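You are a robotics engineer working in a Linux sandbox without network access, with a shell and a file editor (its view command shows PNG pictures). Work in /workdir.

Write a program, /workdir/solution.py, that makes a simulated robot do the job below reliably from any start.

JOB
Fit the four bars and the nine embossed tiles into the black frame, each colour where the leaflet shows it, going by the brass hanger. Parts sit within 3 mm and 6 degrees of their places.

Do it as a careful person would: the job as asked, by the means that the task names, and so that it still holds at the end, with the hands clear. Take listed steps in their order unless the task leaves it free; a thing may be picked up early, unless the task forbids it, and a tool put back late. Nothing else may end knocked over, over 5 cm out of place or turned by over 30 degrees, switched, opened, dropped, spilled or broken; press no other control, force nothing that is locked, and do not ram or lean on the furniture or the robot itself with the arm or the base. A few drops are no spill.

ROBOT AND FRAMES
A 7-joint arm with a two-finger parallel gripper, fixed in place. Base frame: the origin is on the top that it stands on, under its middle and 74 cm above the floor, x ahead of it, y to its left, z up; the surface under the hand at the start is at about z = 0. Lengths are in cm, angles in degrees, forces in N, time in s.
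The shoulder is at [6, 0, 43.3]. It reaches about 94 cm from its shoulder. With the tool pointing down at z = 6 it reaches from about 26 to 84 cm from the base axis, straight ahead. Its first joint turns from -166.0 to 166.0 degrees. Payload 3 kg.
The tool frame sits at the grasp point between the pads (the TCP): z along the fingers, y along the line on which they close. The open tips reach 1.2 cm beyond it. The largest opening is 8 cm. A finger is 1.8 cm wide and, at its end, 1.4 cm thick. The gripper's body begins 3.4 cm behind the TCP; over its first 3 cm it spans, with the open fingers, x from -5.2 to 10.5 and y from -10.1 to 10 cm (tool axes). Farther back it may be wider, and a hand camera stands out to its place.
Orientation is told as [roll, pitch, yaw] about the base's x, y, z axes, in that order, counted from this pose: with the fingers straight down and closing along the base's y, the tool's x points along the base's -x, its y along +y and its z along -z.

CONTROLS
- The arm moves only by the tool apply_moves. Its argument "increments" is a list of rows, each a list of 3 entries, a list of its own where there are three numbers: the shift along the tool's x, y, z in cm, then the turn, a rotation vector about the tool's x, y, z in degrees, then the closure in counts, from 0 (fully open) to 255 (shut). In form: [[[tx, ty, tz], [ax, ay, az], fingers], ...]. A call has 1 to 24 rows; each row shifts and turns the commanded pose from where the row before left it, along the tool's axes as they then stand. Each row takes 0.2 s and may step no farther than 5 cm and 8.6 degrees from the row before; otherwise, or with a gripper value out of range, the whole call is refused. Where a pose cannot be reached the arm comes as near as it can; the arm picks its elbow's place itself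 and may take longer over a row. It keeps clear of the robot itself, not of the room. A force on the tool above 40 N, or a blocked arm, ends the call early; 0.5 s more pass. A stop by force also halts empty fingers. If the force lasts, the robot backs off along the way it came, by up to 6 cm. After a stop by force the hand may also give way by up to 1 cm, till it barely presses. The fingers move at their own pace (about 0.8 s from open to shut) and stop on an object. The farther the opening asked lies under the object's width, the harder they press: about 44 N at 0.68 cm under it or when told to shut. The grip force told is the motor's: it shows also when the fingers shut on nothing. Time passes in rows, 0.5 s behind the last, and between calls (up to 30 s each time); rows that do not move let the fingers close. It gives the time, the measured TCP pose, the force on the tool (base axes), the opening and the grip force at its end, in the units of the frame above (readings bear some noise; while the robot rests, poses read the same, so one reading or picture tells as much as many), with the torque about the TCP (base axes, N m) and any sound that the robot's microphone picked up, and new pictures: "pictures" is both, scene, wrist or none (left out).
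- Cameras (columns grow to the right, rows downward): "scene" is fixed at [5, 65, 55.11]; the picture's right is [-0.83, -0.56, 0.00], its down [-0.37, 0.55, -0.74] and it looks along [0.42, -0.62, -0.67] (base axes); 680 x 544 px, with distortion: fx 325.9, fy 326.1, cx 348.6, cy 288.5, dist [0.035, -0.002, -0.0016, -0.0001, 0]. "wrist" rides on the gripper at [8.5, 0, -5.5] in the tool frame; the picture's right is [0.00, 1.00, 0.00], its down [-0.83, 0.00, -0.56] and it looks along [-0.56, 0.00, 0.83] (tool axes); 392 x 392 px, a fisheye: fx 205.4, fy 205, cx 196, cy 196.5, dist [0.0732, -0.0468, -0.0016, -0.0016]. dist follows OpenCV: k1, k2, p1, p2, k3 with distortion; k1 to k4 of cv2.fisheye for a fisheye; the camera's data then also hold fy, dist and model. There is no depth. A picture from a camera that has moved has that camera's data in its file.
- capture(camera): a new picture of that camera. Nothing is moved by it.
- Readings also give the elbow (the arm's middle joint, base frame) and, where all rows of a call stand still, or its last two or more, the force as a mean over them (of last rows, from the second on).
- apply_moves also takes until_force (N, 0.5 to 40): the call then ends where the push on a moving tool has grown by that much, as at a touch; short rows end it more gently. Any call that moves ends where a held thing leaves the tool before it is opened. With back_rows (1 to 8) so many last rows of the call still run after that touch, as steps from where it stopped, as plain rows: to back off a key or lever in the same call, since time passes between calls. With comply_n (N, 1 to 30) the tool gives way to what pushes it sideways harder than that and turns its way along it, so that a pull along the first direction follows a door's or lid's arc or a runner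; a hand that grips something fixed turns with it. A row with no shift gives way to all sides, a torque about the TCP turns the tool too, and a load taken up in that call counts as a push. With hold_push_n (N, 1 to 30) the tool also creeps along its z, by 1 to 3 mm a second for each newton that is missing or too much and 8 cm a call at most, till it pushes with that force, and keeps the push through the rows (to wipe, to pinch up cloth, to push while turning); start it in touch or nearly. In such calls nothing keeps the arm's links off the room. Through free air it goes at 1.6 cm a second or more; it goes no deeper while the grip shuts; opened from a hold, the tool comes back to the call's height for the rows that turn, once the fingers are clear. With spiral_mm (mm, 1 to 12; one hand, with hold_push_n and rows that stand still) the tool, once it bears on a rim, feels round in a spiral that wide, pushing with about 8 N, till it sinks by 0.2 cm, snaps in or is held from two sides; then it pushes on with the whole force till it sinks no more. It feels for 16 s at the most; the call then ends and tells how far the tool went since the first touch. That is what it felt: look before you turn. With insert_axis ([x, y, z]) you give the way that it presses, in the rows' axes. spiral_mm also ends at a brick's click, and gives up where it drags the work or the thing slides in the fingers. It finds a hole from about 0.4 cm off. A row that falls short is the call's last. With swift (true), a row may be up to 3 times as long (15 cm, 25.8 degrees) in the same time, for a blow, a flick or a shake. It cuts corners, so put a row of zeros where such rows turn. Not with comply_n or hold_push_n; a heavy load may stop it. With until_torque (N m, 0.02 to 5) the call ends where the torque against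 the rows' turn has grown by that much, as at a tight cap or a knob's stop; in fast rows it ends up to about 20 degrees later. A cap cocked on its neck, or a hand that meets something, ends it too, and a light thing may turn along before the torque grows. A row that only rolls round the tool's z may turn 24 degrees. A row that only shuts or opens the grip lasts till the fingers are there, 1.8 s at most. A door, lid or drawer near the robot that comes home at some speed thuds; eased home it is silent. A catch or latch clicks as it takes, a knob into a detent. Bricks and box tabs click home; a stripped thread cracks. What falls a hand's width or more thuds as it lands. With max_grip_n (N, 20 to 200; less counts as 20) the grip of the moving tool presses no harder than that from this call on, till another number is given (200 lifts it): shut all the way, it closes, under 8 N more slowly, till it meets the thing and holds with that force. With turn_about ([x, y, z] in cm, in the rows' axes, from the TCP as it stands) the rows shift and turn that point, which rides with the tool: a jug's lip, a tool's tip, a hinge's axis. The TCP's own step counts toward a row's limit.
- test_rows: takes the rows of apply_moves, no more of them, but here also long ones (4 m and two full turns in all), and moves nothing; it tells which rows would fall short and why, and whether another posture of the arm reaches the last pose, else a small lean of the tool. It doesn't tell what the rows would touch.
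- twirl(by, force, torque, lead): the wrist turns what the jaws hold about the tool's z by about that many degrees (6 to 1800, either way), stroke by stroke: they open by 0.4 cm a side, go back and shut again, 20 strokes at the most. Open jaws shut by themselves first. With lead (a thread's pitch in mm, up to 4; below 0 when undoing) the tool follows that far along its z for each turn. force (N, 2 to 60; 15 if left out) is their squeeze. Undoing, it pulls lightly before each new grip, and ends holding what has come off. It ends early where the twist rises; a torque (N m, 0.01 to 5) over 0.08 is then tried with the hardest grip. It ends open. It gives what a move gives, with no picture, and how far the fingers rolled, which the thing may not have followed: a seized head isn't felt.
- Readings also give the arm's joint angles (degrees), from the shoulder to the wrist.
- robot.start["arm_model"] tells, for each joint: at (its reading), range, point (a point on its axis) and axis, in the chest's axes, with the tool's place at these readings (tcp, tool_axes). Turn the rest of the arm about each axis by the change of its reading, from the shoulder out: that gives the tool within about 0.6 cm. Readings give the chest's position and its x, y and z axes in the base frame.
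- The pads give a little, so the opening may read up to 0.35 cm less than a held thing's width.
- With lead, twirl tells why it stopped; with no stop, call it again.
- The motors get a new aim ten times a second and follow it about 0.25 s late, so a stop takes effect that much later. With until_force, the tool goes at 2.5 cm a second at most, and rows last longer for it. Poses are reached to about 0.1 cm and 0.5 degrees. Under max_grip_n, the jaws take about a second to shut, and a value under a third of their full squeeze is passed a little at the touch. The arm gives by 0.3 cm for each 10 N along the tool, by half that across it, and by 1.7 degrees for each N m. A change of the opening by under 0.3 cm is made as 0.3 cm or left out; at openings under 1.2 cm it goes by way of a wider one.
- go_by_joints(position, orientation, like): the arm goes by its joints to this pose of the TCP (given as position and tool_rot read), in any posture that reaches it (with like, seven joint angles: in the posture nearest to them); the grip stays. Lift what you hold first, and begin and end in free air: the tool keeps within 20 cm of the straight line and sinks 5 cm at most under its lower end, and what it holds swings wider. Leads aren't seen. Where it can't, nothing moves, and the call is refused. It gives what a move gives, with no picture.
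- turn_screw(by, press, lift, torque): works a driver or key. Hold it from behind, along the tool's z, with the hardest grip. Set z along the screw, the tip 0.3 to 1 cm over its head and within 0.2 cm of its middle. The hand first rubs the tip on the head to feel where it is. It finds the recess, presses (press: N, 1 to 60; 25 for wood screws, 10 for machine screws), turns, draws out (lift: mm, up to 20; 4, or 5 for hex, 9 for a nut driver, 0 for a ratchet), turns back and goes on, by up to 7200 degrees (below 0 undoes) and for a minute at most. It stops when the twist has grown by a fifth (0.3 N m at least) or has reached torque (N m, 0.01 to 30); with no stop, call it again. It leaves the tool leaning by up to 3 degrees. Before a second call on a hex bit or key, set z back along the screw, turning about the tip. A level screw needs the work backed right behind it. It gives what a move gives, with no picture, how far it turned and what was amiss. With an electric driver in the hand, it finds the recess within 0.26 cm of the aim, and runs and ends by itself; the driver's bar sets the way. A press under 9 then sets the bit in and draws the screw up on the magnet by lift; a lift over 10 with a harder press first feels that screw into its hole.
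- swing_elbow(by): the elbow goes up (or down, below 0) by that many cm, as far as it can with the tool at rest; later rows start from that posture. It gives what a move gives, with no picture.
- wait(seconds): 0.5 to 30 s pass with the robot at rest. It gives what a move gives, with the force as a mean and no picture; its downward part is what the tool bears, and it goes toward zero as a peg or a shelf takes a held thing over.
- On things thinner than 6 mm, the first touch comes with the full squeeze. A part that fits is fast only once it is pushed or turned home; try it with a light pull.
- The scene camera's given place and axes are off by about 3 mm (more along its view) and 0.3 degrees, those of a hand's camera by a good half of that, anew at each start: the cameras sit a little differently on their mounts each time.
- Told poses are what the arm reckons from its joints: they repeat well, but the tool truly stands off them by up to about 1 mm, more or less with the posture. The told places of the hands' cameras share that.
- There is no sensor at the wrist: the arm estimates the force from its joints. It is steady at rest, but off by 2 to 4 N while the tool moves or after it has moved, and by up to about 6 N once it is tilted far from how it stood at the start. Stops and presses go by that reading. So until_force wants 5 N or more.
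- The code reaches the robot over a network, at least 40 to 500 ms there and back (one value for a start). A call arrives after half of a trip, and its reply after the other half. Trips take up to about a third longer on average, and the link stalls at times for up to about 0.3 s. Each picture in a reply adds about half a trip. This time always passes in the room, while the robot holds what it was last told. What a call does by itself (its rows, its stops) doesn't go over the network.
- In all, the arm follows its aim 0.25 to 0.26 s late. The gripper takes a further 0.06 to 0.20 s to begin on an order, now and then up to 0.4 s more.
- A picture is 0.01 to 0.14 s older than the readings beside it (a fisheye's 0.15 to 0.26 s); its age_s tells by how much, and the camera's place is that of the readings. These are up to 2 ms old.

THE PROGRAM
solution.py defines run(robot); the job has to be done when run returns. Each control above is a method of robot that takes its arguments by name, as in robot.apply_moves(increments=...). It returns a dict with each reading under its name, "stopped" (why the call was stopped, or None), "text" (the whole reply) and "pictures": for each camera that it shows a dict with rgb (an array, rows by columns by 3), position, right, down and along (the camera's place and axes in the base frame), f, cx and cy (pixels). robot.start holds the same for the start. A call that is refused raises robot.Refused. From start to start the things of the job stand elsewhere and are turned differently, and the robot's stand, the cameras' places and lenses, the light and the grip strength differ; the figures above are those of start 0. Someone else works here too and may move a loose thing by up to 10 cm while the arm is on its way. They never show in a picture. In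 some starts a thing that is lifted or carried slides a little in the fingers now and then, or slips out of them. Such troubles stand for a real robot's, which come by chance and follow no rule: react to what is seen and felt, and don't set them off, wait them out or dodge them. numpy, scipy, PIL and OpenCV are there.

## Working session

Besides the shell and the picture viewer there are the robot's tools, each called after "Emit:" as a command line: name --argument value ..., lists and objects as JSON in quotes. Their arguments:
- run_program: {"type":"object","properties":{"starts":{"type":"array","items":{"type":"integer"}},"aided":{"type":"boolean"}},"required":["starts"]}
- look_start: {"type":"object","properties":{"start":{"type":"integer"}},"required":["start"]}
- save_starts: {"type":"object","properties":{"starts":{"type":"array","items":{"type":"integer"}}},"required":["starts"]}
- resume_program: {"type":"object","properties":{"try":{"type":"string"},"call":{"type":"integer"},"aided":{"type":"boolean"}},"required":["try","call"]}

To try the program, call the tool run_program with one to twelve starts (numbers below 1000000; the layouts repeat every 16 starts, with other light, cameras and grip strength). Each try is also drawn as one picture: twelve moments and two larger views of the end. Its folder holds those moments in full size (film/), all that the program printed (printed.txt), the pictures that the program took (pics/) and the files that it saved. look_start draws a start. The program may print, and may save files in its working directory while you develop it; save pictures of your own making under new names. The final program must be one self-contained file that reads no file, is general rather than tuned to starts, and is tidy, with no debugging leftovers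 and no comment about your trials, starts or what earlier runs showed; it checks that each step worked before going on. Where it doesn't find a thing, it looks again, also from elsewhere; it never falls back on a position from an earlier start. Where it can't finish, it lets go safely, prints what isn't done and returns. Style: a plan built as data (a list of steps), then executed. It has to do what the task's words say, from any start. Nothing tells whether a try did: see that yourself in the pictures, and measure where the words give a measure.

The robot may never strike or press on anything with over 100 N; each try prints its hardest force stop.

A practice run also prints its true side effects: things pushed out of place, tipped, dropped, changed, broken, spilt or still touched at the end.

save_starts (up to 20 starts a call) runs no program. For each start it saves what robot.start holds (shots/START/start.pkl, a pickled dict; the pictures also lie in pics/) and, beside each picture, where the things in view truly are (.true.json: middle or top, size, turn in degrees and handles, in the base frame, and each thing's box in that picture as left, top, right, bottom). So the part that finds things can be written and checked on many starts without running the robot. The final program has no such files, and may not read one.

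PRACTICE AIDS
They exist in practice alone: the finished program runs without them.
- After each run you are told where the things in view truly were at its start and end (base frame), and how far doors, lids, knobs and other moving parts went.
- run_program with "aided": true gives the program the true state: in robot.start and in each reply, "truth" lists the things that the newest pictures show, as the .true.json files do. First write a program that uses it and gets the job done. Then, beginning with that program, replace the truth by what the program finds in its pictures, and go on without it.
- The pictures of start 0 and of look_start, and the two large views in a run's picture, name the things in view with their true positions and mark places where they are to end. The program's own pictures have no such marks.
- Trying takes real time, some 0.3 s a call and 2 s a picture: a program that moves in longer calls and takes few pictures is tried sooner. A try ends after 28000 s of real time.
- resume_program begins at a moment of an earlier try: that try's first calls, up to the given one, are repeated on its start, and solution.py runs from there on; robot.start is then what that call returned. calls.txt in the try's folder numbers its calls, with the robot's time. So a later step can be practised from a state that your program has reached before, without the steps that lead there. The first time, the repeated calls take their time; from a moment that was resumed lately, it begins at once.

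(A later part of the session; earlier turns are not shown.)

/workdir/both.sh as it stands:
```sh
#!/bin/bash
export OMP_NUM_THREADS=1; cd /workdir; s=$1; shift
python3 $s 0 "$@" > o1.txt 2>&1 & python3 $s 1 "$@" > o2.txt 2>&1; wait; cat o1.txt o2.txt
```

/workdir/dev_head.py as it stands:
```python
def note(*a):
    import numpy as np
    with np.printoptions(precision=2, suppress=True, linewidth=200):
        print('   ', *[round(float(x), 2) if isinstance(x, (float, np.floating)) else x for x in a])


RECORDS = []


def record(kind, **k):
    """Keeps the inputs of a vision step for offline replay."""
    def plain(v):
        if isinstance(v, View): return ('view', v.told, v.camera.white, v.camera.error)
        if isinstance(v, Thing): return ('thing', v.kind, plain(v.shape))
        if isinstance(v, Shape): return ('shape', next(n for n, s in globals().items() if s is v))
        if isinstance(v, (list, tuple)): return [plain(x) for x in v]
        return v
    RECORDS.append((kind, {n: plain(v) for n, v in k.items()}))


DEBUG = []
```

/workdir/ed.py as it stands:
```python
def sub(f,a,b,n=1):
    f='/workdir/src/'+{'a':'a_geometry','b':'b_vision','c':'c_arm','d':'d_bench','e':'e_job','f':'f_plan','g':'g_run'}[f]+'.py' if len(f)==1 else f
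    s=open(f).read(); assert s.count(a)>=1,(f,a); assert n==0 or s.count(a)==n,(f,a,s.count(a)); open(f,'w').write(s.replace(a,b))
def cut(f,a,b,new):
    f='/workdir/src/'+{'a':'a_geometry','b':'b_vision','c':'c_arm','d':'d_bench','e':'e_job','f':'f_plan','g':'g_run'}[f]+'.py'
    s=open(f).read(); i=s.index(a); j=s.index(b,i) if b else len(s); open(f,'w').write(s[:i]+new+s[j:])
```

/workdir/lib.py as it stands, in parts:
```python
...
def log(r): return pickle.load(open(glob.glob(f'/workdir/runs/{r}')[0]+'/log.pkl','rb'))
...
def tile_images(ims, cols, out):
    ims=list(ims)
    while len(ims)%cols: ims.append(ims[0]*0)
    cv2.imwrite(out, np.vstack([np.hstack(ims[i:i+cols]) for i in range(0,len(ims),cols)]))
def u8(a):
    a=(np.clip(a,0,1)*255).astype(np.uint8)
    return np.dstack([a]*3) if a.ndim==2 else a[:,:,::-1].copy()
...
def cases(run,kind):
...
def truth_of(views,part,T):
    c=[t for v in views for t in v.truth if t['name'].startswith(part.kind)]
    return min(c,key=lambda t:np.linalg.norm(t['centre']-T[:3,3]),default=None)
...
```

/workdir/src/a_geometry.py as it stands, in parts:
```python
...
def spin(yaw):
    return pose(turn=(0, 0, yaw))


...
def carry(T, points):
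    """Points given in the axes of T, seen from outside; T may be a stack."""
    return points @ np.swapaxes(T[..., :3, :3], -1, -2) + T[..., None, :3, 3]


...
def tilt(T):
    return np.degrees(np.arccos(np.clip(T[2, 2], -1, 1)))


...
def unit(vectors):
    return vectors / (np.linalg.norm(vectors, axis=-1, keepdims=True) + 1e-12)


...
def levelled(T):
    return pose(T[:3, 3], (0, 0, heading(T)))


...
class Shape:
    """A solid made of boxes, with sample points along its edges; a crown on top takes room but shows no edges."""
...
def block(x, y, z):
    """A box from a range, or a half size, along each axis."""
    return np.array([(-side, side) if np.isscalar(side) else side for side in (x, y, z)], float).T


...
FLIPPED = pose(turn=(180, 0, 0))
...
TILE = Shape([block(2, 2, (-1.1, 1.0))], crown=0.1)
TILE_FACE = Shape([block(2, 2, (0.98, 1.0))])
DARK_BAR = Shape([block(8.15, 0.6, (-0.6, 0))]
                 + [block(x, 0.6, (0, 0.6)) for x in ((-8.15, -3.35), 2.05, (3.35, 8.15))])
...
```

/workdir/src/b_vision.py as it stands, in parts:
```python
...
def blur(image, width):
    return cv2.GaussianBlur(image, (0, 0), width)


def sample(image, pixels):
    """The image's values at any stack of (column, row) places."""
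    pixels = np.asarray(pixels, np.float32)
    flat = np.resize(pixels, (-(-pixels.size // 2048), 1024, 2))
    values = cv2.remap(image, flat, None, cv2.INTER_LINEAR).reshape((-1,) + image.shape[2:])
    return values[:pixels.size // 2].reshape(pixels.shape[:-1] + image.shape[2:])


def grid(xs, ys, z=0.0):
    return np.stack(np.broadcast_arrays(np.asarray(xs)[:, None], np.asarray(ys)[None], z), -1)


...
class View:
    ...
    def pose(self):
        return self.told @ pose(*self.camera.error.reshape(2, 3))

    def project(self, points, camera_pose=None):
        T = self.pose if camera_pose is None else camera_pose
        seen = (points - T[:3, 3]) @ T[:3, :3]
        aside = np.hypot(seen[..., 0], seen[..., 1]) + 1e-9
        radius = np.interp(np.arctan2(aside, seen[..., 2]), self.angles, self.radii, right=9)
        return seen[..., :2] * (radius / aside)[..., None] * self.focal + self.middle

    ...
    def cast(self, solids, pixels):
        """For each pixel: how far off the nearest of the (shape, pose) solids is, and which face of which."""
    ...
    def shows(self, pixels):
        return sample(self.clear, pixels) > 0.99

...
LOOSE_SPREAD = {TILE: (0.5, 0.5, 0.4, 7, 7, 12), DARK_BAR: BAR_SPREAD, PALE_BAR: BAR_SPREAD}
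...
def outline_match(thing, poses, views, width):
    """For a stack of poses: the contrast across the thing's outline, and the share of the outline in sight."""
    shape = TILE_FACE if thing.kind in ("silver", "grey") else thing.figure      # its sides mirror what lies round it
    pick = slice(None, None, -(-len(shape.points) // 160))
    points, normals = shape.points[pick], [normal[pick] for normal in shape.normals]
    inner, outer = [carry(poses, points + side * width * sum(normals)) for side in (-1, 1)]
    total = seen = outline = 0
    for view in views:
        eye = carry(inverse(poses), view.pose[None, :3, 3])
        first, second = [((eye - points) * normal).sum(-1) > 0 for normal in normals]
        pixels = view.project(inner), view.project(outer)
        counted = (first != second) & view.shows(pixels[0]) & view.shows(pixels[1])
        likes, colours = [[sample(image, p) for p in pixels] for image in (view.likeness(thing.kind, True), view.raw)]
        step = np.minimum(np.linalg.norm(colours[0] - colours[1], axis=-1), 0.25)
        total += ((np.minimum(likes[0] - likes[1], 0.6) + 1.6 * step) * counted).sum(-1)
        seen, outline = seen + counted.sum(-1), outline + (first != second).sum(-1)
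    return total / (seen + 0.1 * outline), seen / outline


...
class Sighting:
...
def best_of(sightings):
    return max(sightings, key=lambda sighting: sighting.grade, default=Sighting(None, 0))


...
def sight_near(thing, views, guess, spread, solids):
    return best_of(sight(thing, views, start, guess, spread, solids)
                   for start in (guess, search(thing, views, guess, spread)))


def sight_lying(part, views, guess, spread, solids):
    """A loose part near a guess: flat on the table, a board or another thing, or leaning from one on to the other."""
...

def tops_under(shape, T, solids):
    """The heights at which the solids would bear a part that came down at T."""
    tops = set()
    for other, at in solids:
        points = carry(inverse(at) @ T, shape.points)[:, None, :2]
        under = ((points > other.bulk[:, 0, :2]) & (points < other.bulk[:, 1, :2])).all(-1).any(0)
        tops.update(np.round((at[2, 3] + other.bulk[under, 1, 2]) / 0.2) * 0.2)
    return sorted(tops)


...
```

```bash
cd /workdir && export OMP_NUM_THREADS=1; cat > t39.py <<'E'
from lib import *
# crops of look-rounds
ims=[]
for run in sys.argv[2:]:
    for c in cases(run,'round'):
        if not c.views or not (c.part.kind=='silver' if sys.argv[1]=='s' else c.part.kind!='silver' and c.tag==sys.argv[1]): continue
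        t=truth_of(c.views,c.part,c.guess)
        for v in (c.views+[None]*4)[:4]:
            im=np.zeros((200,200,3),np.uint8)
            if v:
                x,y=v.project(np.array(t['centre'])); im=cv2.resize(cv2.getRectSubPix(u8(v.raw),(100,100),(float(np.clip(x,0,391)),float(np.clip(y,0,391)))),(200,200),interpolation=cv2.INTER_CUBIC)[::-1,::-1].copy()
            cv2.putText(im,f"{run[9:]} {c.tag[:2]} {t['tilt']}",(3,14),0,.45,(0,255,255),1); ims.append(im)
tile_images(ims,8,'m.png')
E
python3 t39.py s 020_start7 020_start11 021_start11 021_start13 021_start2 021_start4; cp m.png m2.png;  python3 t39.py standing 020_start7 021_start11 021_start13 021_start2 021_start4; grep -h -B4 -E "Trouble" runs/021_start*/notes.txt | sed 's/  */ /g' | grep -v "##" | cut -c1-130
```

```text
 172 ROUND silver standing 4 [ 32.06 35.02 3. -100.75 -0.22 149.09] ([31.2, 35.1, 2.8], -1.0, 90)
 172 staging silver tile 140
 174 silver tile [ -1.08 0. -0.53 -0. -116. -0. ] 5.4 0.05 301.9
 175 seen [ 0.08 0.02 0.14 2.23 -1.22 0.43] 88.79 0.05 [ 16. 37. 27. 130. 2. 36. -141.]
 175 Trouble silver the silver tile is not where it was
--
 202 staging blue tile 140
 204 blue tile [ -1.16 0. -0.31 -0. -105. -0. ] 5.4 0.05 352.2
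 206 seen [ 0.07 -0.08 0.11 0.17 -1.09 -0.06] 88.91 0.84 [ 74. 36. -7. 127. 73. 10. -93.]
 212 Trouble blue stopped in row 3: the held thing left the tool; the commanded pose is now the measured one
--
 241 staging red tile 68
 242 unfolded 0 0 [ 36. 47. 16. -40. 0. -175.] [ 42. 35. 11. 112. 18. 52. -142.]
 244 red tile [ -0.52 0. 1.08 0. -25.8 0. ] 5.4 0.05 413.6
 245 seen [-0.24 -0.68 -0.07 -1.23 -5.71 -4.09] 6.03 0.12 [ 42. 41. 11. 111. 18. 47. -142.]
 245 Trouble red the red tile is not where it was
--
 156 staging silver tile 140
 157 unfolded 0 0 [ 36. 34. 16. 12. -12. 90.] [ 22. 20. 28. 149. 32. 2. -74.]
 159 silver tile [ -1.16 0. -0.31 -0. -105. -0. ] 5.4 0.05 267.7
 160 seen [ 0.01 -0.02 0.18 0.38 -1.19 0.51] 88.82 0.14 [ 20. 33. 28. 148. 30. -8. -77.]
 160 Trouble silver the silver tile is not where it was
--
 162 unfolded 0 0 [ 36. -9. 16. -19. 31. 60.] [ 6. 9. -12. 158. -52. 39. -20.]
 164 red tile [ 0.67 0. 0.99 0. 34. 0. ] 5.4 0.05 279.4
 165 seen [ 0.08 0.11 -0.39 7.81 -3.62 -0.22] 8.61 0.62 [ 8. 28. -10. 147. -52. 33. -12.]
 168 Trouble red the fingers met something on their way to the red tile
--
 209 unfolded 0 0 [36. -4. 16. 0. 34. -0.] [ -5. 13. -1. 150. -4. 51. -3.]
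 211 yellow tile [ 0.67 0. 1. 0. 33.8 0. ] 5.4 0.05 358.4
 212 seen [-0.05 0.07 -0.46 5.87 -1.1 0.77] 5.85 0.48 [ -5. 30. -2. 142. -4. 42. -2.]
 215 Trouble yellow the fingers met something on their way to the yellow tile
--
 164 ROUND silver standing 4 [ 31.97 51.48 2.9 -100.16 0.33 149.34] ([31.2, 51.5, 2.8], -91.0, 90)
 164 staging silver tile 140
 166 silver tile [ -1.08 0. -0.53 -0. -116. -0. ] 5.4 0.05 279.9
 167 seen [ 0.08 0.09 0.14 0.96 2.63 -0.49] 92.63 0.09 [ 55. 46. 2. 102. 26. 50. -144.]
 167 Trouble silver the silver tile is not where it was
--
 275 unfolded 0 0 [ 36. 38. 16. 21. -20. 89.] [ 0. 33. 52. 146. 46. -9. -94.]
 277 orange tile [ -1.08 0. -0.53 -0. -116. -0. ] 5.4 0.05 465.9
 278 seen [ 0.03 -0.1 0.02 0.26 -0.73 0.24] 89.27 0.83 [ -2. 47. 47. 142. 38. -16. -99.]
 284 Trouble orange stopped in row 3: the held thing left the tool; the commanded pose is now the measured one
```

View /workdir/m2.png

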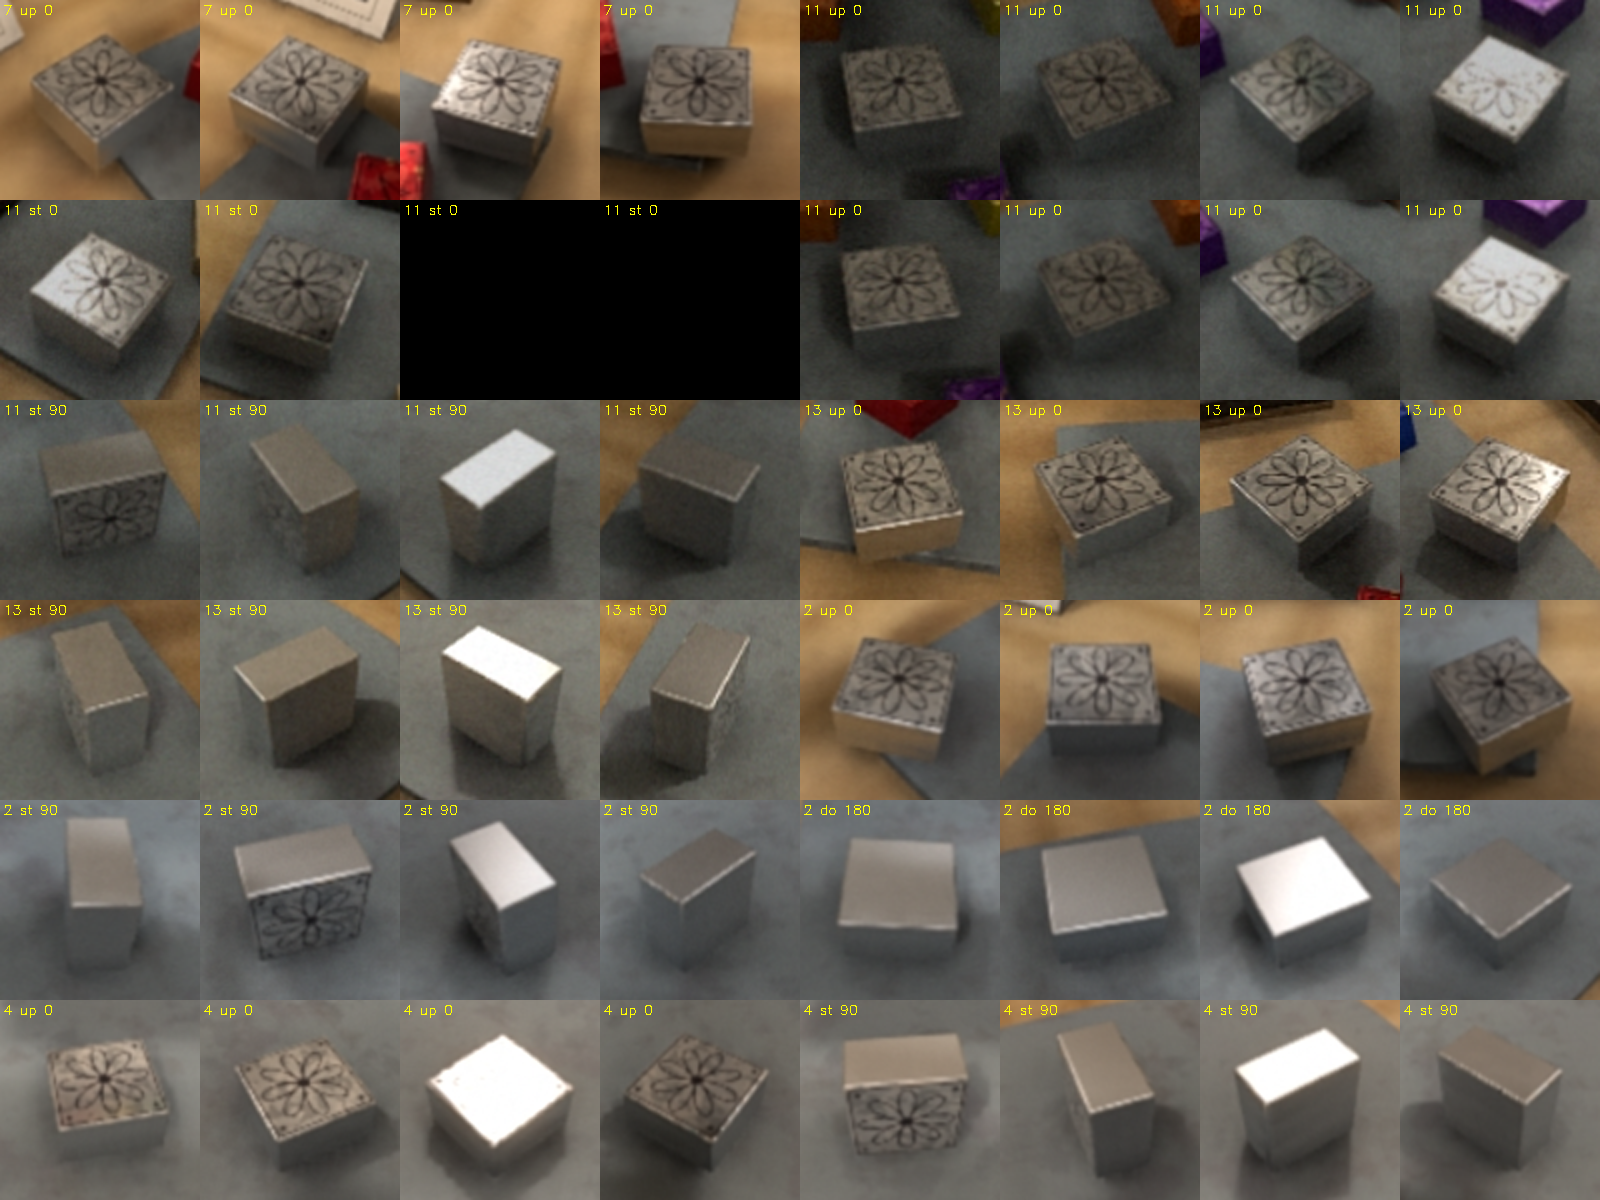

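View /workdir/m.png

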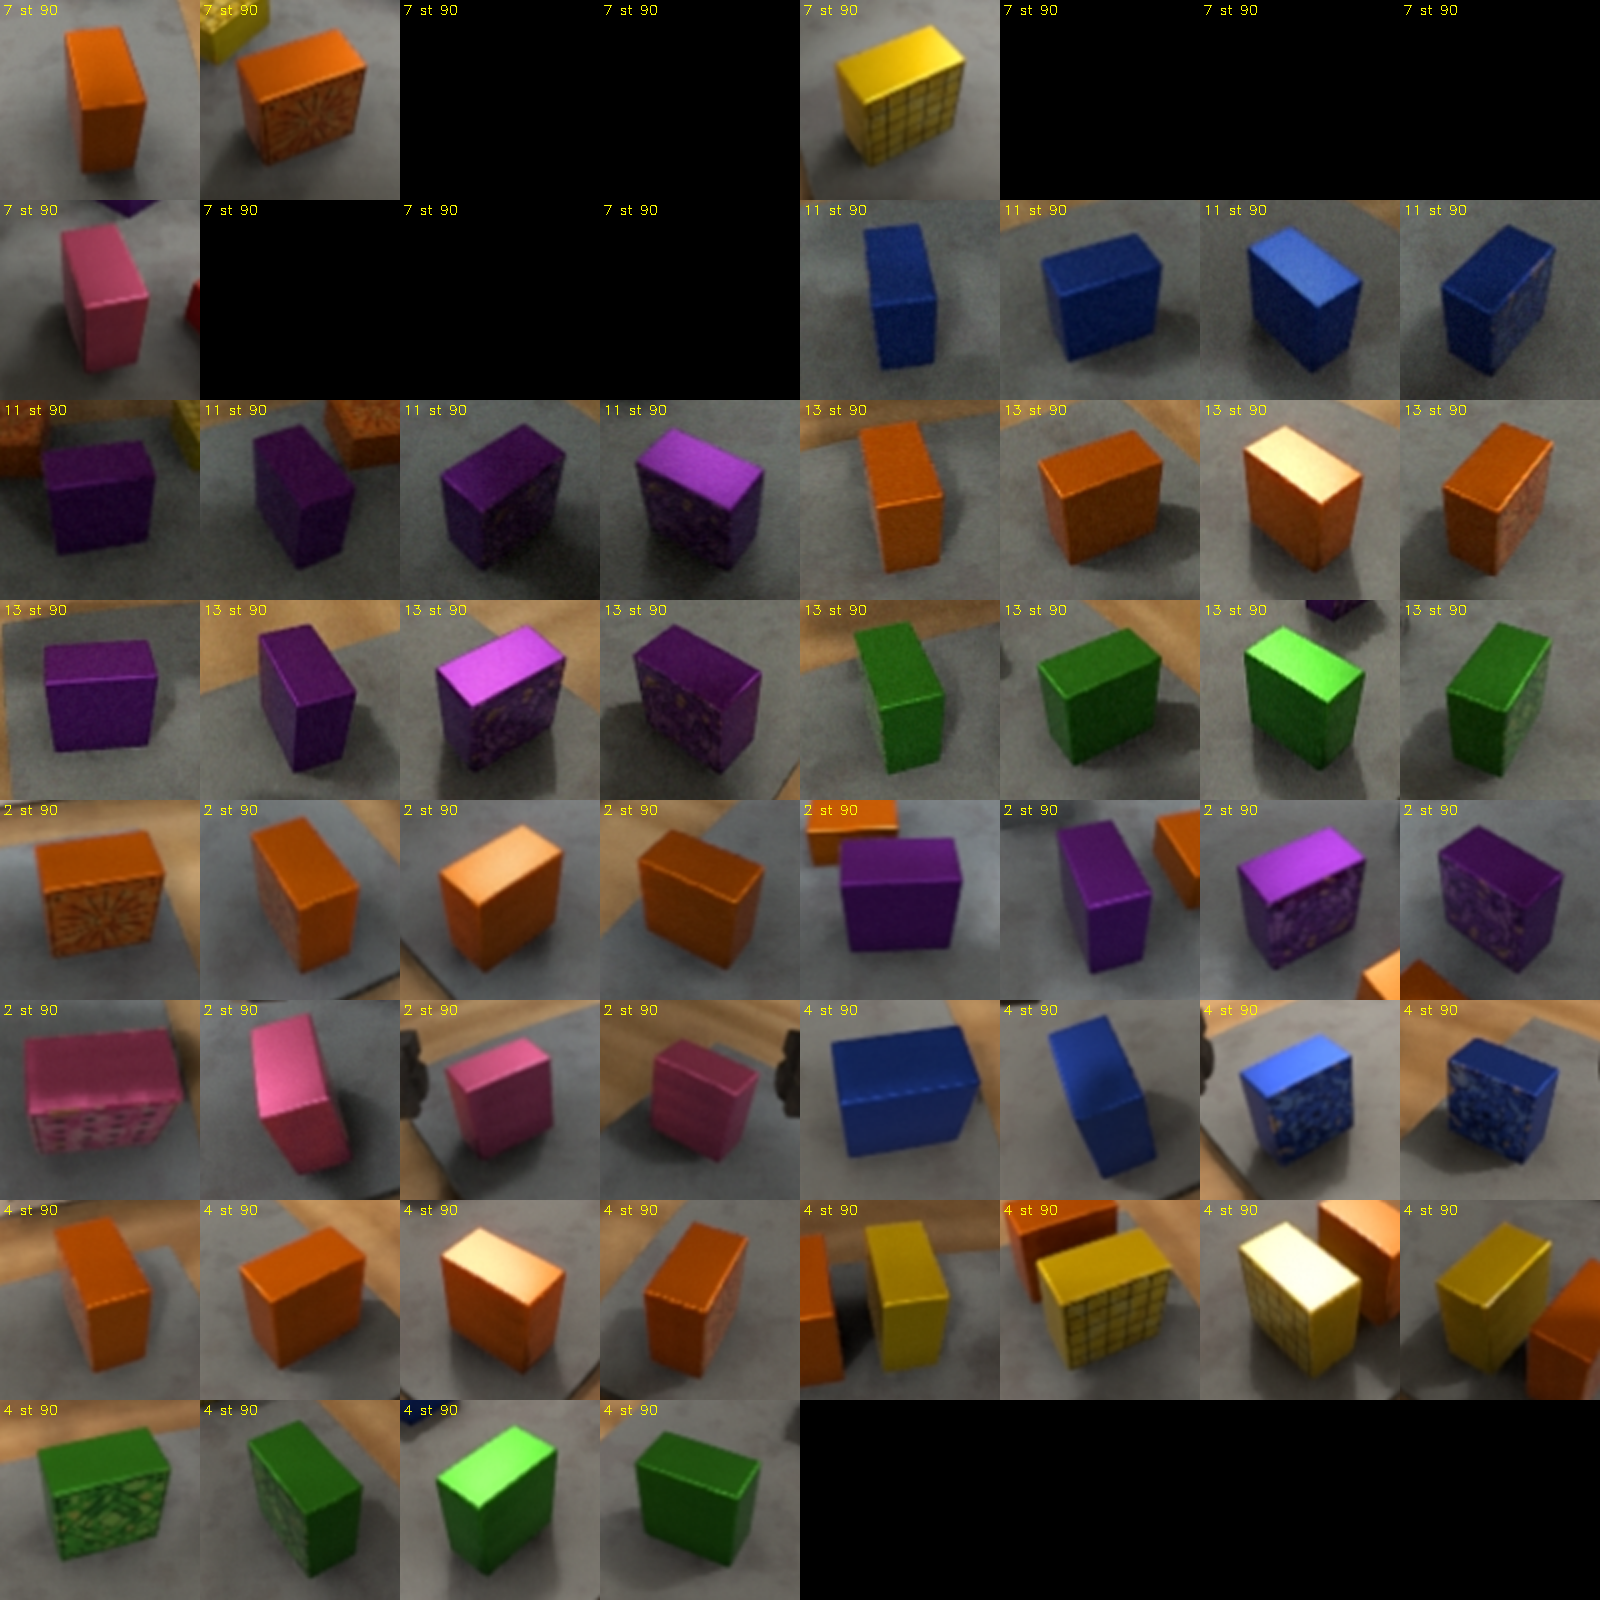

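```bash
cd /workdir && export OMP_NUM_THREADS=1; python3 - <<'E'
from ed import *
sub('a','''TILE_FACE = Shape([block(2, 2, (0.98, 1.0))])
''','''TILE_FACES = [Shape([box]) for box in (block(2, 2, (0.98, 1.0)), block(2, 2, (-1.1, -1.08)))] + [
    Shape([carry(spin(90 * side), block((1.98, 2), 2, (-1.1, 1.0))).round(3)]) for side in range(4)]
''')
sub('b','''    shape = TILE_FACE if thing.kind in ("silver", "grey") else thing.figure      # its sides mirror what lies round it
''','''    shape = thing.figure
    if thing.kind in ("silver", "grey"):        # only its top shows: its sides mirror what lies round it
        shape = max(TILE_FACES, key=lambda face: unit(face.low + face.high) @ poses[0, 2, :3])
''')
sub('b','''def tops_under(''','''def sight_tumbled(part, views, guess, spread, solids):
    """A tile near a guess that may also stand on a side or lean steeply; which way round it is, this doesn't tell."""
    sightings = [sight_lying(part, views, levelled(guess), spread, solids)]
    for yaw, slope in [(yaw, 90) for yaw in range(0, 180, 30)] + [(yaw, 50) for yaw in range(0, 360, 45)]:
        start = pose((*guess[:2, 3], 2.5), (0, 0, yaw)) @ pose(turn=(0, slope, 0))
        seen = sight_near(part, views, start, np.array((0.6, 0.8, 0.8, 12, 10, 5)), solids)
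        sightings.append(Sighting(seen.pose, 0.9 * seen.grade))
    DEBUG.append(sightings)  # dev
    return best_of(sightings)


def embossing(T, views, solids):
    """How plainly the upper face of a tile at T is patterned, in each picture that shows that face."""
    span = np.arange(-1.5, 1.51, 0.1)
    points = carry(T, grid(span, span, 1.0))
    values = []
    for view in views:
        pixels, eye = view.project(points), view.pose[:3, 3]
        hidden = view.cast(solids, pixels[::5, ::5])[0] < np.linalg.norm(points[::5, ::5] - eye, axis=-1)
        if unit(eye - T[:3, 3]) @ T[:3, 2] > 0.25 and view.shows(pixels).all() and not hidden.any():
            patch = np.log(sample(view.raw, pixels) + 0.1)
            values.append(np.abs(blur(patch, 1) - blur(patch, 4)).mean())
    return values


def tops_under(''')
E
cat > b22.py <<'E'
from lib import *
runs=sorted(r.split('/')[-1] for r in glob.glob('runs/02[01]_start*'))
k=0
for run in runs:
    for c in cases(run,'round'):
        if not c.views: continue
        k+=1
        if k%2!=int(sys.argv[1]): continue
        t=truth_of(c.views,c.part,c.guess); sol=[tuple(s) for s in c.solids]; t0=time.time()
        rng=np.random.default_rng(k); g=pose(np.r_[np.array(t['centre'])[:2]+rng.normal(0,.5,2),1.9],(0,0,t['yaw']+rng.normal(0,10) if t['tilt']<50 else rng.uniform(0,90)))
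        s=sight_tumbled(c.part,c.views,g,np.array(LOOSE_SPREAD[TILE]),sol); S=DEBUG[-1]
        print(run[4:],c.part.kind[:3],len(c.views),t['tilt'],'|',round(tilt(s.pose)),s.pose[:3,3]-t['centre'],'g',np.array([S[0].grade,max(x.grade for x in S[1:7]),max(x.grade for x in S[7:])]),(1000*np.array(embossing(s.pose,c.views,sol))).round(),(1000*np.array(embossing(s.pose@FLIPPED,c.views,sol))).round(),f'{time.time()-t0:.0f}s',flush=True)
E
./both.sh b22.py | sort -k4,4n
```

```text
start11 gre 4 0 | 0 [ 0.   -0.03  0.01] g [0.55 0.15 0.45] [58. 57.] [] 10s
start11 gre 4 0 | 0 [ 0.04 -0.04  0.01] g [0.56 0.18 0.46] [59. 62.] [] 9s
start11 pur 4 0 | 0 [ 0.11 -0.04  0.02] g [0.64 0.19 0.53] [60. 60. 61. 50.] [] 11s
start11 sil 2 0 | 0 [ 0.07 -0.03 -0.  ] g [0.24 0.2  0.18] [51. 54.] [] 4s
start11 sil 4 0 | 0 [ 0.08 -0.03  0.  ] g [0.41 0.16 0.33] [55. 52. 58. 23.] [] 8s
start11 sil 4 0 | 0 [ 0.12 -0.05  0.  ] g [0.41 0.17 0.35] [52. 51. 56. 25.] [] 8s
start13 gre 4 0 | 0 [ 0.08 -0.    0.02] g [0.64 0.21 0.55] [66. 71.] [] 9s
start13 ora 4 0 | 0 [ 0.08 -0.03  0.02] g [0.53 0.17 0.51] [56. 55. 61. 31.] [] 10s
start13 sil 4 0 | 0 [0.05 0.03 0.01] g [0.48 0.23 0.37] [68. 67. 70. 70.] [] 8s
start2 ora 4 0 | 0 [0.13 0.04 0.02] g [0.61 0.18 0.5 ] [55. 51. 32. 52.] [] 11s
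start2 pin 4 0 | 0 [ 0.1  -0.    0.02] g [0.71 0.16 0.6 ] [87. 88. 91. 88.] [] 11s
start2 sil 4 0 | 0 [ 0.11 -0.03  0.02] g [0.56 0.24 0.52] [55. 55. 59. 53.] [] 8s
start4 gre 4 0 | 0 [ 0.04 -0.11  0.02] g [0.61 0.17 0.51] [63. 65. 70. 56.] [] 11s
start4 ora 3 0 | 0 [-0.03 -0.08  0.01] g [0.72 0.21 0.62] [55. 55. 55.] [] 8s
start4 sil 4 0 | 0 [ 0.06 -0.11  0.01] g [0.24 0.11 0.19] [58. 58.  1. 56.] [] 9s
start7 ora 4 0 | 0 [-0.    0.05  0.01] g [0.59 0.19 0.52] [55. 53. 18. 55.] [] 10s
start7 pin 3 0 | 0 [-0.02 -0.01  0.01] g [0.67 0.24 0.54] [106.  78.] [] 7s
start7 sil 4 0 | 0 [-0.01 -0.    0.02] g [0.56 0.25 0.51] [56. 60. 61. 57.] [] 9s
start11 red 4 18 | 17 [ 0.08 -0.09  0.03] g [0.62 0.16 0.56] [57. 45. 66. 70.] [] 11s
start11 blu 3 90 | 89 [ 0.07 -0.04 -0.02] g [0.08 0.58 0.59] [36. 39.] [16.] 8s
start11 blu 4 90 | 90 [ 0.07 -0.03 -0.03] g [0.08 0.65 0.67] [19. 16.] [27.] 10s
start11 pur 4 90 | 91 [ 0.1  -0.   -0.04] g [0.03 0.59 0.58] [17. 15.] [37. 45.] 10s
start11 red 4 90 | 90 [ 0.1   0.04 -0.04] g [0.03 0.59 0.59] [23.] [17. 22.] 10s
start11 sil 4 90 | 90 [ 0.16 -0.08 -0.06] g [0.03 0.19 0.05] [14. 13.] [45. 23.] 8s
start13 gre 4 90 | 90 [ 0.06 -0.    0.01] g [0.06 0.57 0.61] [19. 16.] [33.] 11s
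start13 ora 4 90 | 90 [ 0.06 -0.06 -0.  ] g [0.03 0.56 0.59] [15. 16.] [29.] 11s
start13 pur 4 90 | 89 [ 0.04 -0.01  0.02] g [0.06 0.62 0.62] [13. 12.] [50. 46.] 10s
start13 sil 4 90 | 90 [-0.01  0.11  0.  ] g [0.03 0.27 0.07] [] [12. 13.] 8s
start2 ora 4 90 | 90 [0.06 0.07 0.04] g [0.03 0.58 0.58] [41. 14.] [12. 11.] 11s
start2 pin 4 90 | 89 [0.02 0.1  0.01] g [0.04 0.52 0.54] [43.] [12. 13.] 10s
start2 pur 4 90 | 89 [0.13 0.03 0.01] g [0.04 0.62 0.61] [47. 42.] [8.] 11s
start2 sil 4 90 | 89 [0.14 0.12 0.06] g [0.02 0.34 0.07] [6.] [46. 20.] 8s
start4 blu 4 90 | 90 [ 0.16 -0.03 -0.  ] g [0.07 0.68 0.68] [55. 57.] [5.] 10s
start4 gre 4 90 | 89 [ 0.14 -0.09  0.  ] g [0.05 0.63 0.63] [10.  8.] [63. 25.] 11s
start4 ora 4 90 | 90 [ 0.16 -0.03  0.02] g [0.04 0.54 0.54] [] [ 8. 11.] 10s
start4 sil 4 90 | 91 [ 0.06 -0.11 -0.02] g [0.04 0.22 0.09] [56.] [11.  8.] 8s
start4 yel 4 90 | 90 [ 0.08 -0.15 -0.02] g [0.05 0.46 0.48] [49. 33.] [15.] 11s
start7 ora 2 90 | 90 [ 0.07 -0.01 -0.01] g [0.08 0.6  0.59] [34.] [] 5s
start7 pin 1 90 | 90 [0.05 0.03 0.03] g [0.09 0.65 0.65] [] [] 3s
start7 yel 1 90 | 90 [-0.02  0.05 -0.07] g [0.21 0.68 0.67] [47.] [] 3s
start13 ora 4 180 | 0 [0.   0.07 0.03] g [0.63 0.12 0.59] [10. 14.  9. 12.] [] 9s
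start2 ora 4 180 | 0 [0.02 0.06 0.05] g [0.65 0.12 0.62] [ 5.  5. 10.  6.] [] 11s
start2 sil 4 180 | 0 [0.06 0.07 0.02] g [0.42 0.15 0.38] [10.  4.  5.  4.] [] 9s
start4 blu 4 180 | 0 [ 0.07 -0.08  0.01] g [0.72 0.17 0.61] [8. 8. 7. 5.] [] 10s
start7 ora 4 180 | 0 [-0.   -0.01  0.01] g [0.68 0.16 0.57] [5. 4. 7. 5.] [] 10s
```

```bash
cd /workdir && ls && wc -l src/*.py && cat build.sh && cat src/a_geometry.py
```

```text
__pycache__
b1.py
b10.py
b11.py
b12.py
b13.py
b14.py
b15.py
b16.py
b17.py
b18.py
b19.py
b2.py
b20.py
b21.py
b22.py
b3.py
b4.py
b5.py
b6.py
b7.py
b8.py
b9.py
base.py
both.sh
build.sh
cam.py
dev_drop.py
dev_head.py
dev_tail.py
dev_tumble.py
ed.py
ev.sh
exp.py
kin.py
lg.py
lib.py
m.png
m2.png
meas.py
ml.py
mont.py
nn.sh
o1.txt
o2.txt
pics
replay.py
runs
shots
solution.py
src
src_v12
src_v14
src_v15
src_v18
start0
t1.py
t10.py
t11.py
t12.py
t13.py
t14.py
t15.py
t16.py
t17.py
t18.py
t19.py
t2.py
t20.py
t21.py
t3.py
t30.py
t31.py
t32.py
t33.py
t34.py
t35.py
t36.py
t37.py
t38.py
t39.py
t4.py
t5.py
t6.py
t6dbg.py
t7.py
t8.py
t9.py
v
  214 src/a_geometry.py
  459 src/b_vision.py
  216 src/c_arm.py
  263 src/d_bench.py
  484 src/e_job.py
   26 src/f_plan.py
   46 src/g_run.py
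 1708 total
#!/bin/bash
cd /workdir
if [ "$1" = final ]; then cat src/*.py | grep -v '# dev$' > solution.py; else cat src/*.py dev_head.py dev_tail.py > solution.py; fi
python3 -m py_compile solution.py && wc -l solution.py
"""Builds the tile panel: four bars and nine tiles go into the frame as the leaflet shows.

Lengths are in cm, angles in degrees, poses are 4 x 4 matrices in the base frame.
"""
import copy
import heapq
import itertools
from collections.abc import Callable
from dataclasses import dataclass

import cv2
import numpy as np
from scipy.optimize import linear_sum_assignment
from scipy.spatial.transform import Rotation

# ---------------------------------------------------------------- poses

TOOL_DOWN = np.diag([-1.0, 1.0, -1.0, 1.0])


def pose(position=(0, 0, 0), turn=(0, 0, 0)):
    """A pose from a position and a rotation vector; both may be stacks."""
    position, turn = np.broadcast_arrays(np.asarray(position, float), np.asarray(turn, float))
    out = np.zeros(position.shape[:-1] + (4, 4))
    out[..., :3, :3] = Rotation.from_rotvec(np.radians(turn)).as_matrix()
    out[..., :3, 3] = position
    out[..., 3, 3] = 1
    return out


def spin(yaw):
    return pose(turn=(0, 0, yaw))


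def inverse(T):
    return np.linalg.inv(T)


def carry(T, points):
    """Points given in the axes of T, seen from outside; T may be a stack."""
    return points @ np.swapaxes(T[..., :3, :3], -1, -2) + T[..., None, :3, 3]


def offsets(T):
    """The six numbers that pose() would make T from."""
    return np.concatenate([T[..., :3, 3], Rotation.from_matrix(T[..., :3, :3]).as_rotvec(degrees=True)], -1)


def heading(T):
    return np.degrees(np.arctan2(T[1, 0], T[0, 0]))


def tilt(T):
    return np.degrees(np.arccos(np.clip(T[2, 2], -1, 1)))


def wrap(angle, period=360):
    return (angle + period / 2) % period - period / 2


def unit(vectors):
    return vectors / (np.linalg.norm(vectors, axis=-1, keepdims=True) + 1e-12)


def tool_pose(position, yaw=0.0, pitch=0.0):
    return pose(position, (0, 0, yaw)) @ pose(turn=(0, pitch, 0)) @ TOOL_DOWN


def raised(T, height):
    return pose((0, 0, height)) @ T


def moved_to(T, x=None, z=None):
    return pose((0 if x is None else x - T[0, 3], 0, 0 if z is None else z - T[2, 3])) @ T


def levelled(T):
    return pose(T[:3, 3], (0, 0, heading(T)))


def apart(a, b):
    return np.linalg.norm(a[:3, 3] - b[:3, 3])


def alike(a, b):
    return apart(a, b) < 1 and np.linalg.norm(offsets(inverse(a) @ b)[3:]) < 7


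def backed(T, distance):
    """A tool pose drawn back along its fingers."""
    return T @ pose((0, 0, -distance))


# ---------------------------------------------------------------- shapes

class Shape:
    """A solid made of boxes, with sample points along its edges; a crown on top takes room but shows no edges."""

    def __init__(self, boxes, spacing=0.25, crown=0.0):
        self.boxes = self.bulk = np.sort(np.array(boxes, float), axis=1)
        samples = {}
        for box, axis, sides in itertools.product(self.boxes, range(3), itertools.product((0, 1), repeat=2)):
            others = [i for i in range(3) if i != axis]
            count = max(2, round((box[1, axis] - box[0, axis]) / spacing))
            points = np.zeros((count, 3))
            points[:, axis] = np.linspace(*box[:, axis], 2 * count + 1)[1::2]
            points[:, others] = box[sides, others]
            normals = np.eye(3)[others] * (2 * np.array(sides)[:, None] - 1)
            filled = sum(self.distance(points + 0.01 * np.array(signs) @ normals) < 0
                         for signs in itertools.product((-1, 1), repeat=2))
            for point in points[filled == 1]:
                samples[tuple(point.round(2))] = [point, np.eye(3)[axis], *normals]
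        self.points, self.tangents, *self.normals = np.array(list(samples.values())).swapaxes(0, 1)
        self.bulk = self.boxes + [(0, 0, 0), (0, 0, crown)]
        self.low, self.high = self.bulk[:, 0].min(0), self.bulk[:, 1].max(0)
        self.corners = np.array(list(itertools.product(*zip(self.low, self.high))))

    def distance(self, points):
        """How far the points lie outside; below 0 inside."""
        over = np.maximum(self.bulk[:, 0] - points[:, None], points[:, None] - self.bulk[:, 1])
        return (np.linalg.norm(np.maximum(over, 0), axis=-1) + np.minimum(over.max(-1), 0)).min(1)

    def cast(self, origin, rays):
        """How far each ray goes till it meets the solid, and a number for the face it meets."""
        ends = (self.boxes[None] - origin) / np.where(np.abs(rays) < 1e-9, 1e-9, rays)[:, None, None]
        enter, leave = ends.min(2), ends.max(2).min(-1)
        depth = enter.max(-1)
        depth[(depth >= leave) | (depth < 0)] = np.inf
        rows, box = np.arange(len(rays)), depth.argmin(1)
        axis = enter[rows, box].argmax(-1)
        level = self.boxes[box, (rays[rows, axis] < 0).astype(int), axis]
        return depth[rows, box], 3 * np.round(20 * level) + axis


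def block(x, y, z):
    """A box from a range, or a half size, along each axis."""
    return np.array([(-side, side) if np.isscalar(side) else side for side in (x, y, z)], float).T


PITCH = 5.4          # from cell to cell; the bars lie half way between
FLOOR, RIM = 0.6, 1.8
ON_EDGE = pose((0.45, 0, 0.6), (0, -21, 0))      # from a tile's place to how it lies with one edge caught on a wall
FLIPPED = pose(turn=(180, 0, 0))
BOARD = 0.8          # height of the boards that the loose parts lie on

TILE = Shape([block(2, 2, (-1.1, 1.0))], crown=0.1)
TILE_FACES = [Shape([box]) for box in (block(2, 2, (0.98, 1.0)), block(2, 2, (-1.1, -1.08)))] + [
    Shape([carry(spin(90 * side), block((1.98, 2), 2, (-1.1, 1.0))).round(3)]) for side in range(4)]
DARK_BAR = Shape([block(8.15, 0.6, (-0.6, 0))]
                 + [block(x, 0.6, (0, 0.6)) for x in ((-8.15, -3.35), 2.05, (3.35, 8.15))])
PALE_BAR = Shape(DARK_BAR.boxes * (1, 1, -1))
PALE_FACE = Shape([block(8.15, 0.6, (0.58, 0.6))])
WALL = [block((8.2, 8.9), 8.9, (FLOOR, RIM))] + [
    block((7.5, 8.2), y, (FLOOR, RIM)) for y in ((-8.2, -3.35), 2.05, (3.35, 8.2))]
FRAME_WALLS = Shape([carry(spin(90 * side), box).round(3) for side in range(4) for box in WALL], 0.35)
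HANGER = block((8.9, 10.2), 0.9, (1.2, 1.45))
FRAME = Shape([block(8.9, 8.9, (0, FLOOR)), HANGER, *FRAME_WALLS.boxes], 0.35)
LEAFLET = Shape([block((0, 0.2), 21, (0, 30))], 1.0)
LEAFLET_LEAN = 29
LEAFLET_BULK = Shape([block((0, 15), 21, (0, 30))], 10)
STAND = Shape([block((-20, 14.9), (-13.8, 21.8), (5.2, 10.3)), block((-10, 13.4), 8, (10, 50))], 5)
FOOT_RADIUS = 10.0   # the arm keeps its hand this far from the axis of its first joint
HAND = Shape([block(2.1, 10.1, (-5.5, -3.4)), block(3.1, 10.1, (-10, -5.5)), block((-5.2, 0), 2.6, (-10, -5.4)),
              block(5.2, 5.2, (-28, -10)), block((3, 8), 0.6, (-10.5, -7))], 0.8)
HAND_POINTS = np.concatenate([HAND.points, carry(pose((8.5, 0, -5.5), (0, -34, 0)),
                                                 Shape([block(1.5, 1.5, (-3, 0))], 0.5).points)])
FINGER = Shape([block(0.95, (0, 1.4), (-0.6, 1.2)), block(1.05, (0, 2.0), (-1.5, -0.6)),
                block(1.05, (0, 2.6), (-3.4, -1.5))], 0.2)


@dataclass(eq=False)
class Thing:
    kind: str
    shape: Shape
    pose: np.ndarray = None
    slot: np.ndarray = None     # once a part is fitted: its pose in the frame's axes

    @property
    def name(self):
        return {FRAME: "frame", LEAFLET: "leaflet", TILE: f"{self.kind} tile"}.get(self.shape, f"{self.kind} bar")

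    @property
    def width(self):
        return 2 * self.shape.high[1]

    @property
    def figure(self):
        """What stands out of it in a picture: a pale bar's sides are dim, and the frame's floor is like the table."""
        return {PALE_BAR: PALE_FACE, FRAME: FRAME_WALLS}.get(self.shape, self.shape)

    @property
    def tumbled(self):
        return tilt(self.pose) > 50

    @property
    def turns(self):
        """The turns that leave it looking the same."""
        return [spin(yaw) for yaw in range(0, 360, 90 if self.shape in (TILE, FRAME) else 180)]

    def underside(self, T):
        """The height of its lowest corner at a pose."""
        return carry(T, self.shape.corners)[:, 2].min()

    def turned_like(self, T, model):
        return max((T @ turn for turn in self.turns), key=lambda turned: turned[:3, 0] @ model[:3, 0])


class Failed(Exception):
    """Something did not work out; the message says what."""


def finger_poses(tool, opening):
    return [tool @ spin(yaw) @ pose((0, opening / 2, 0)) for yaw in (0, 180)]
```

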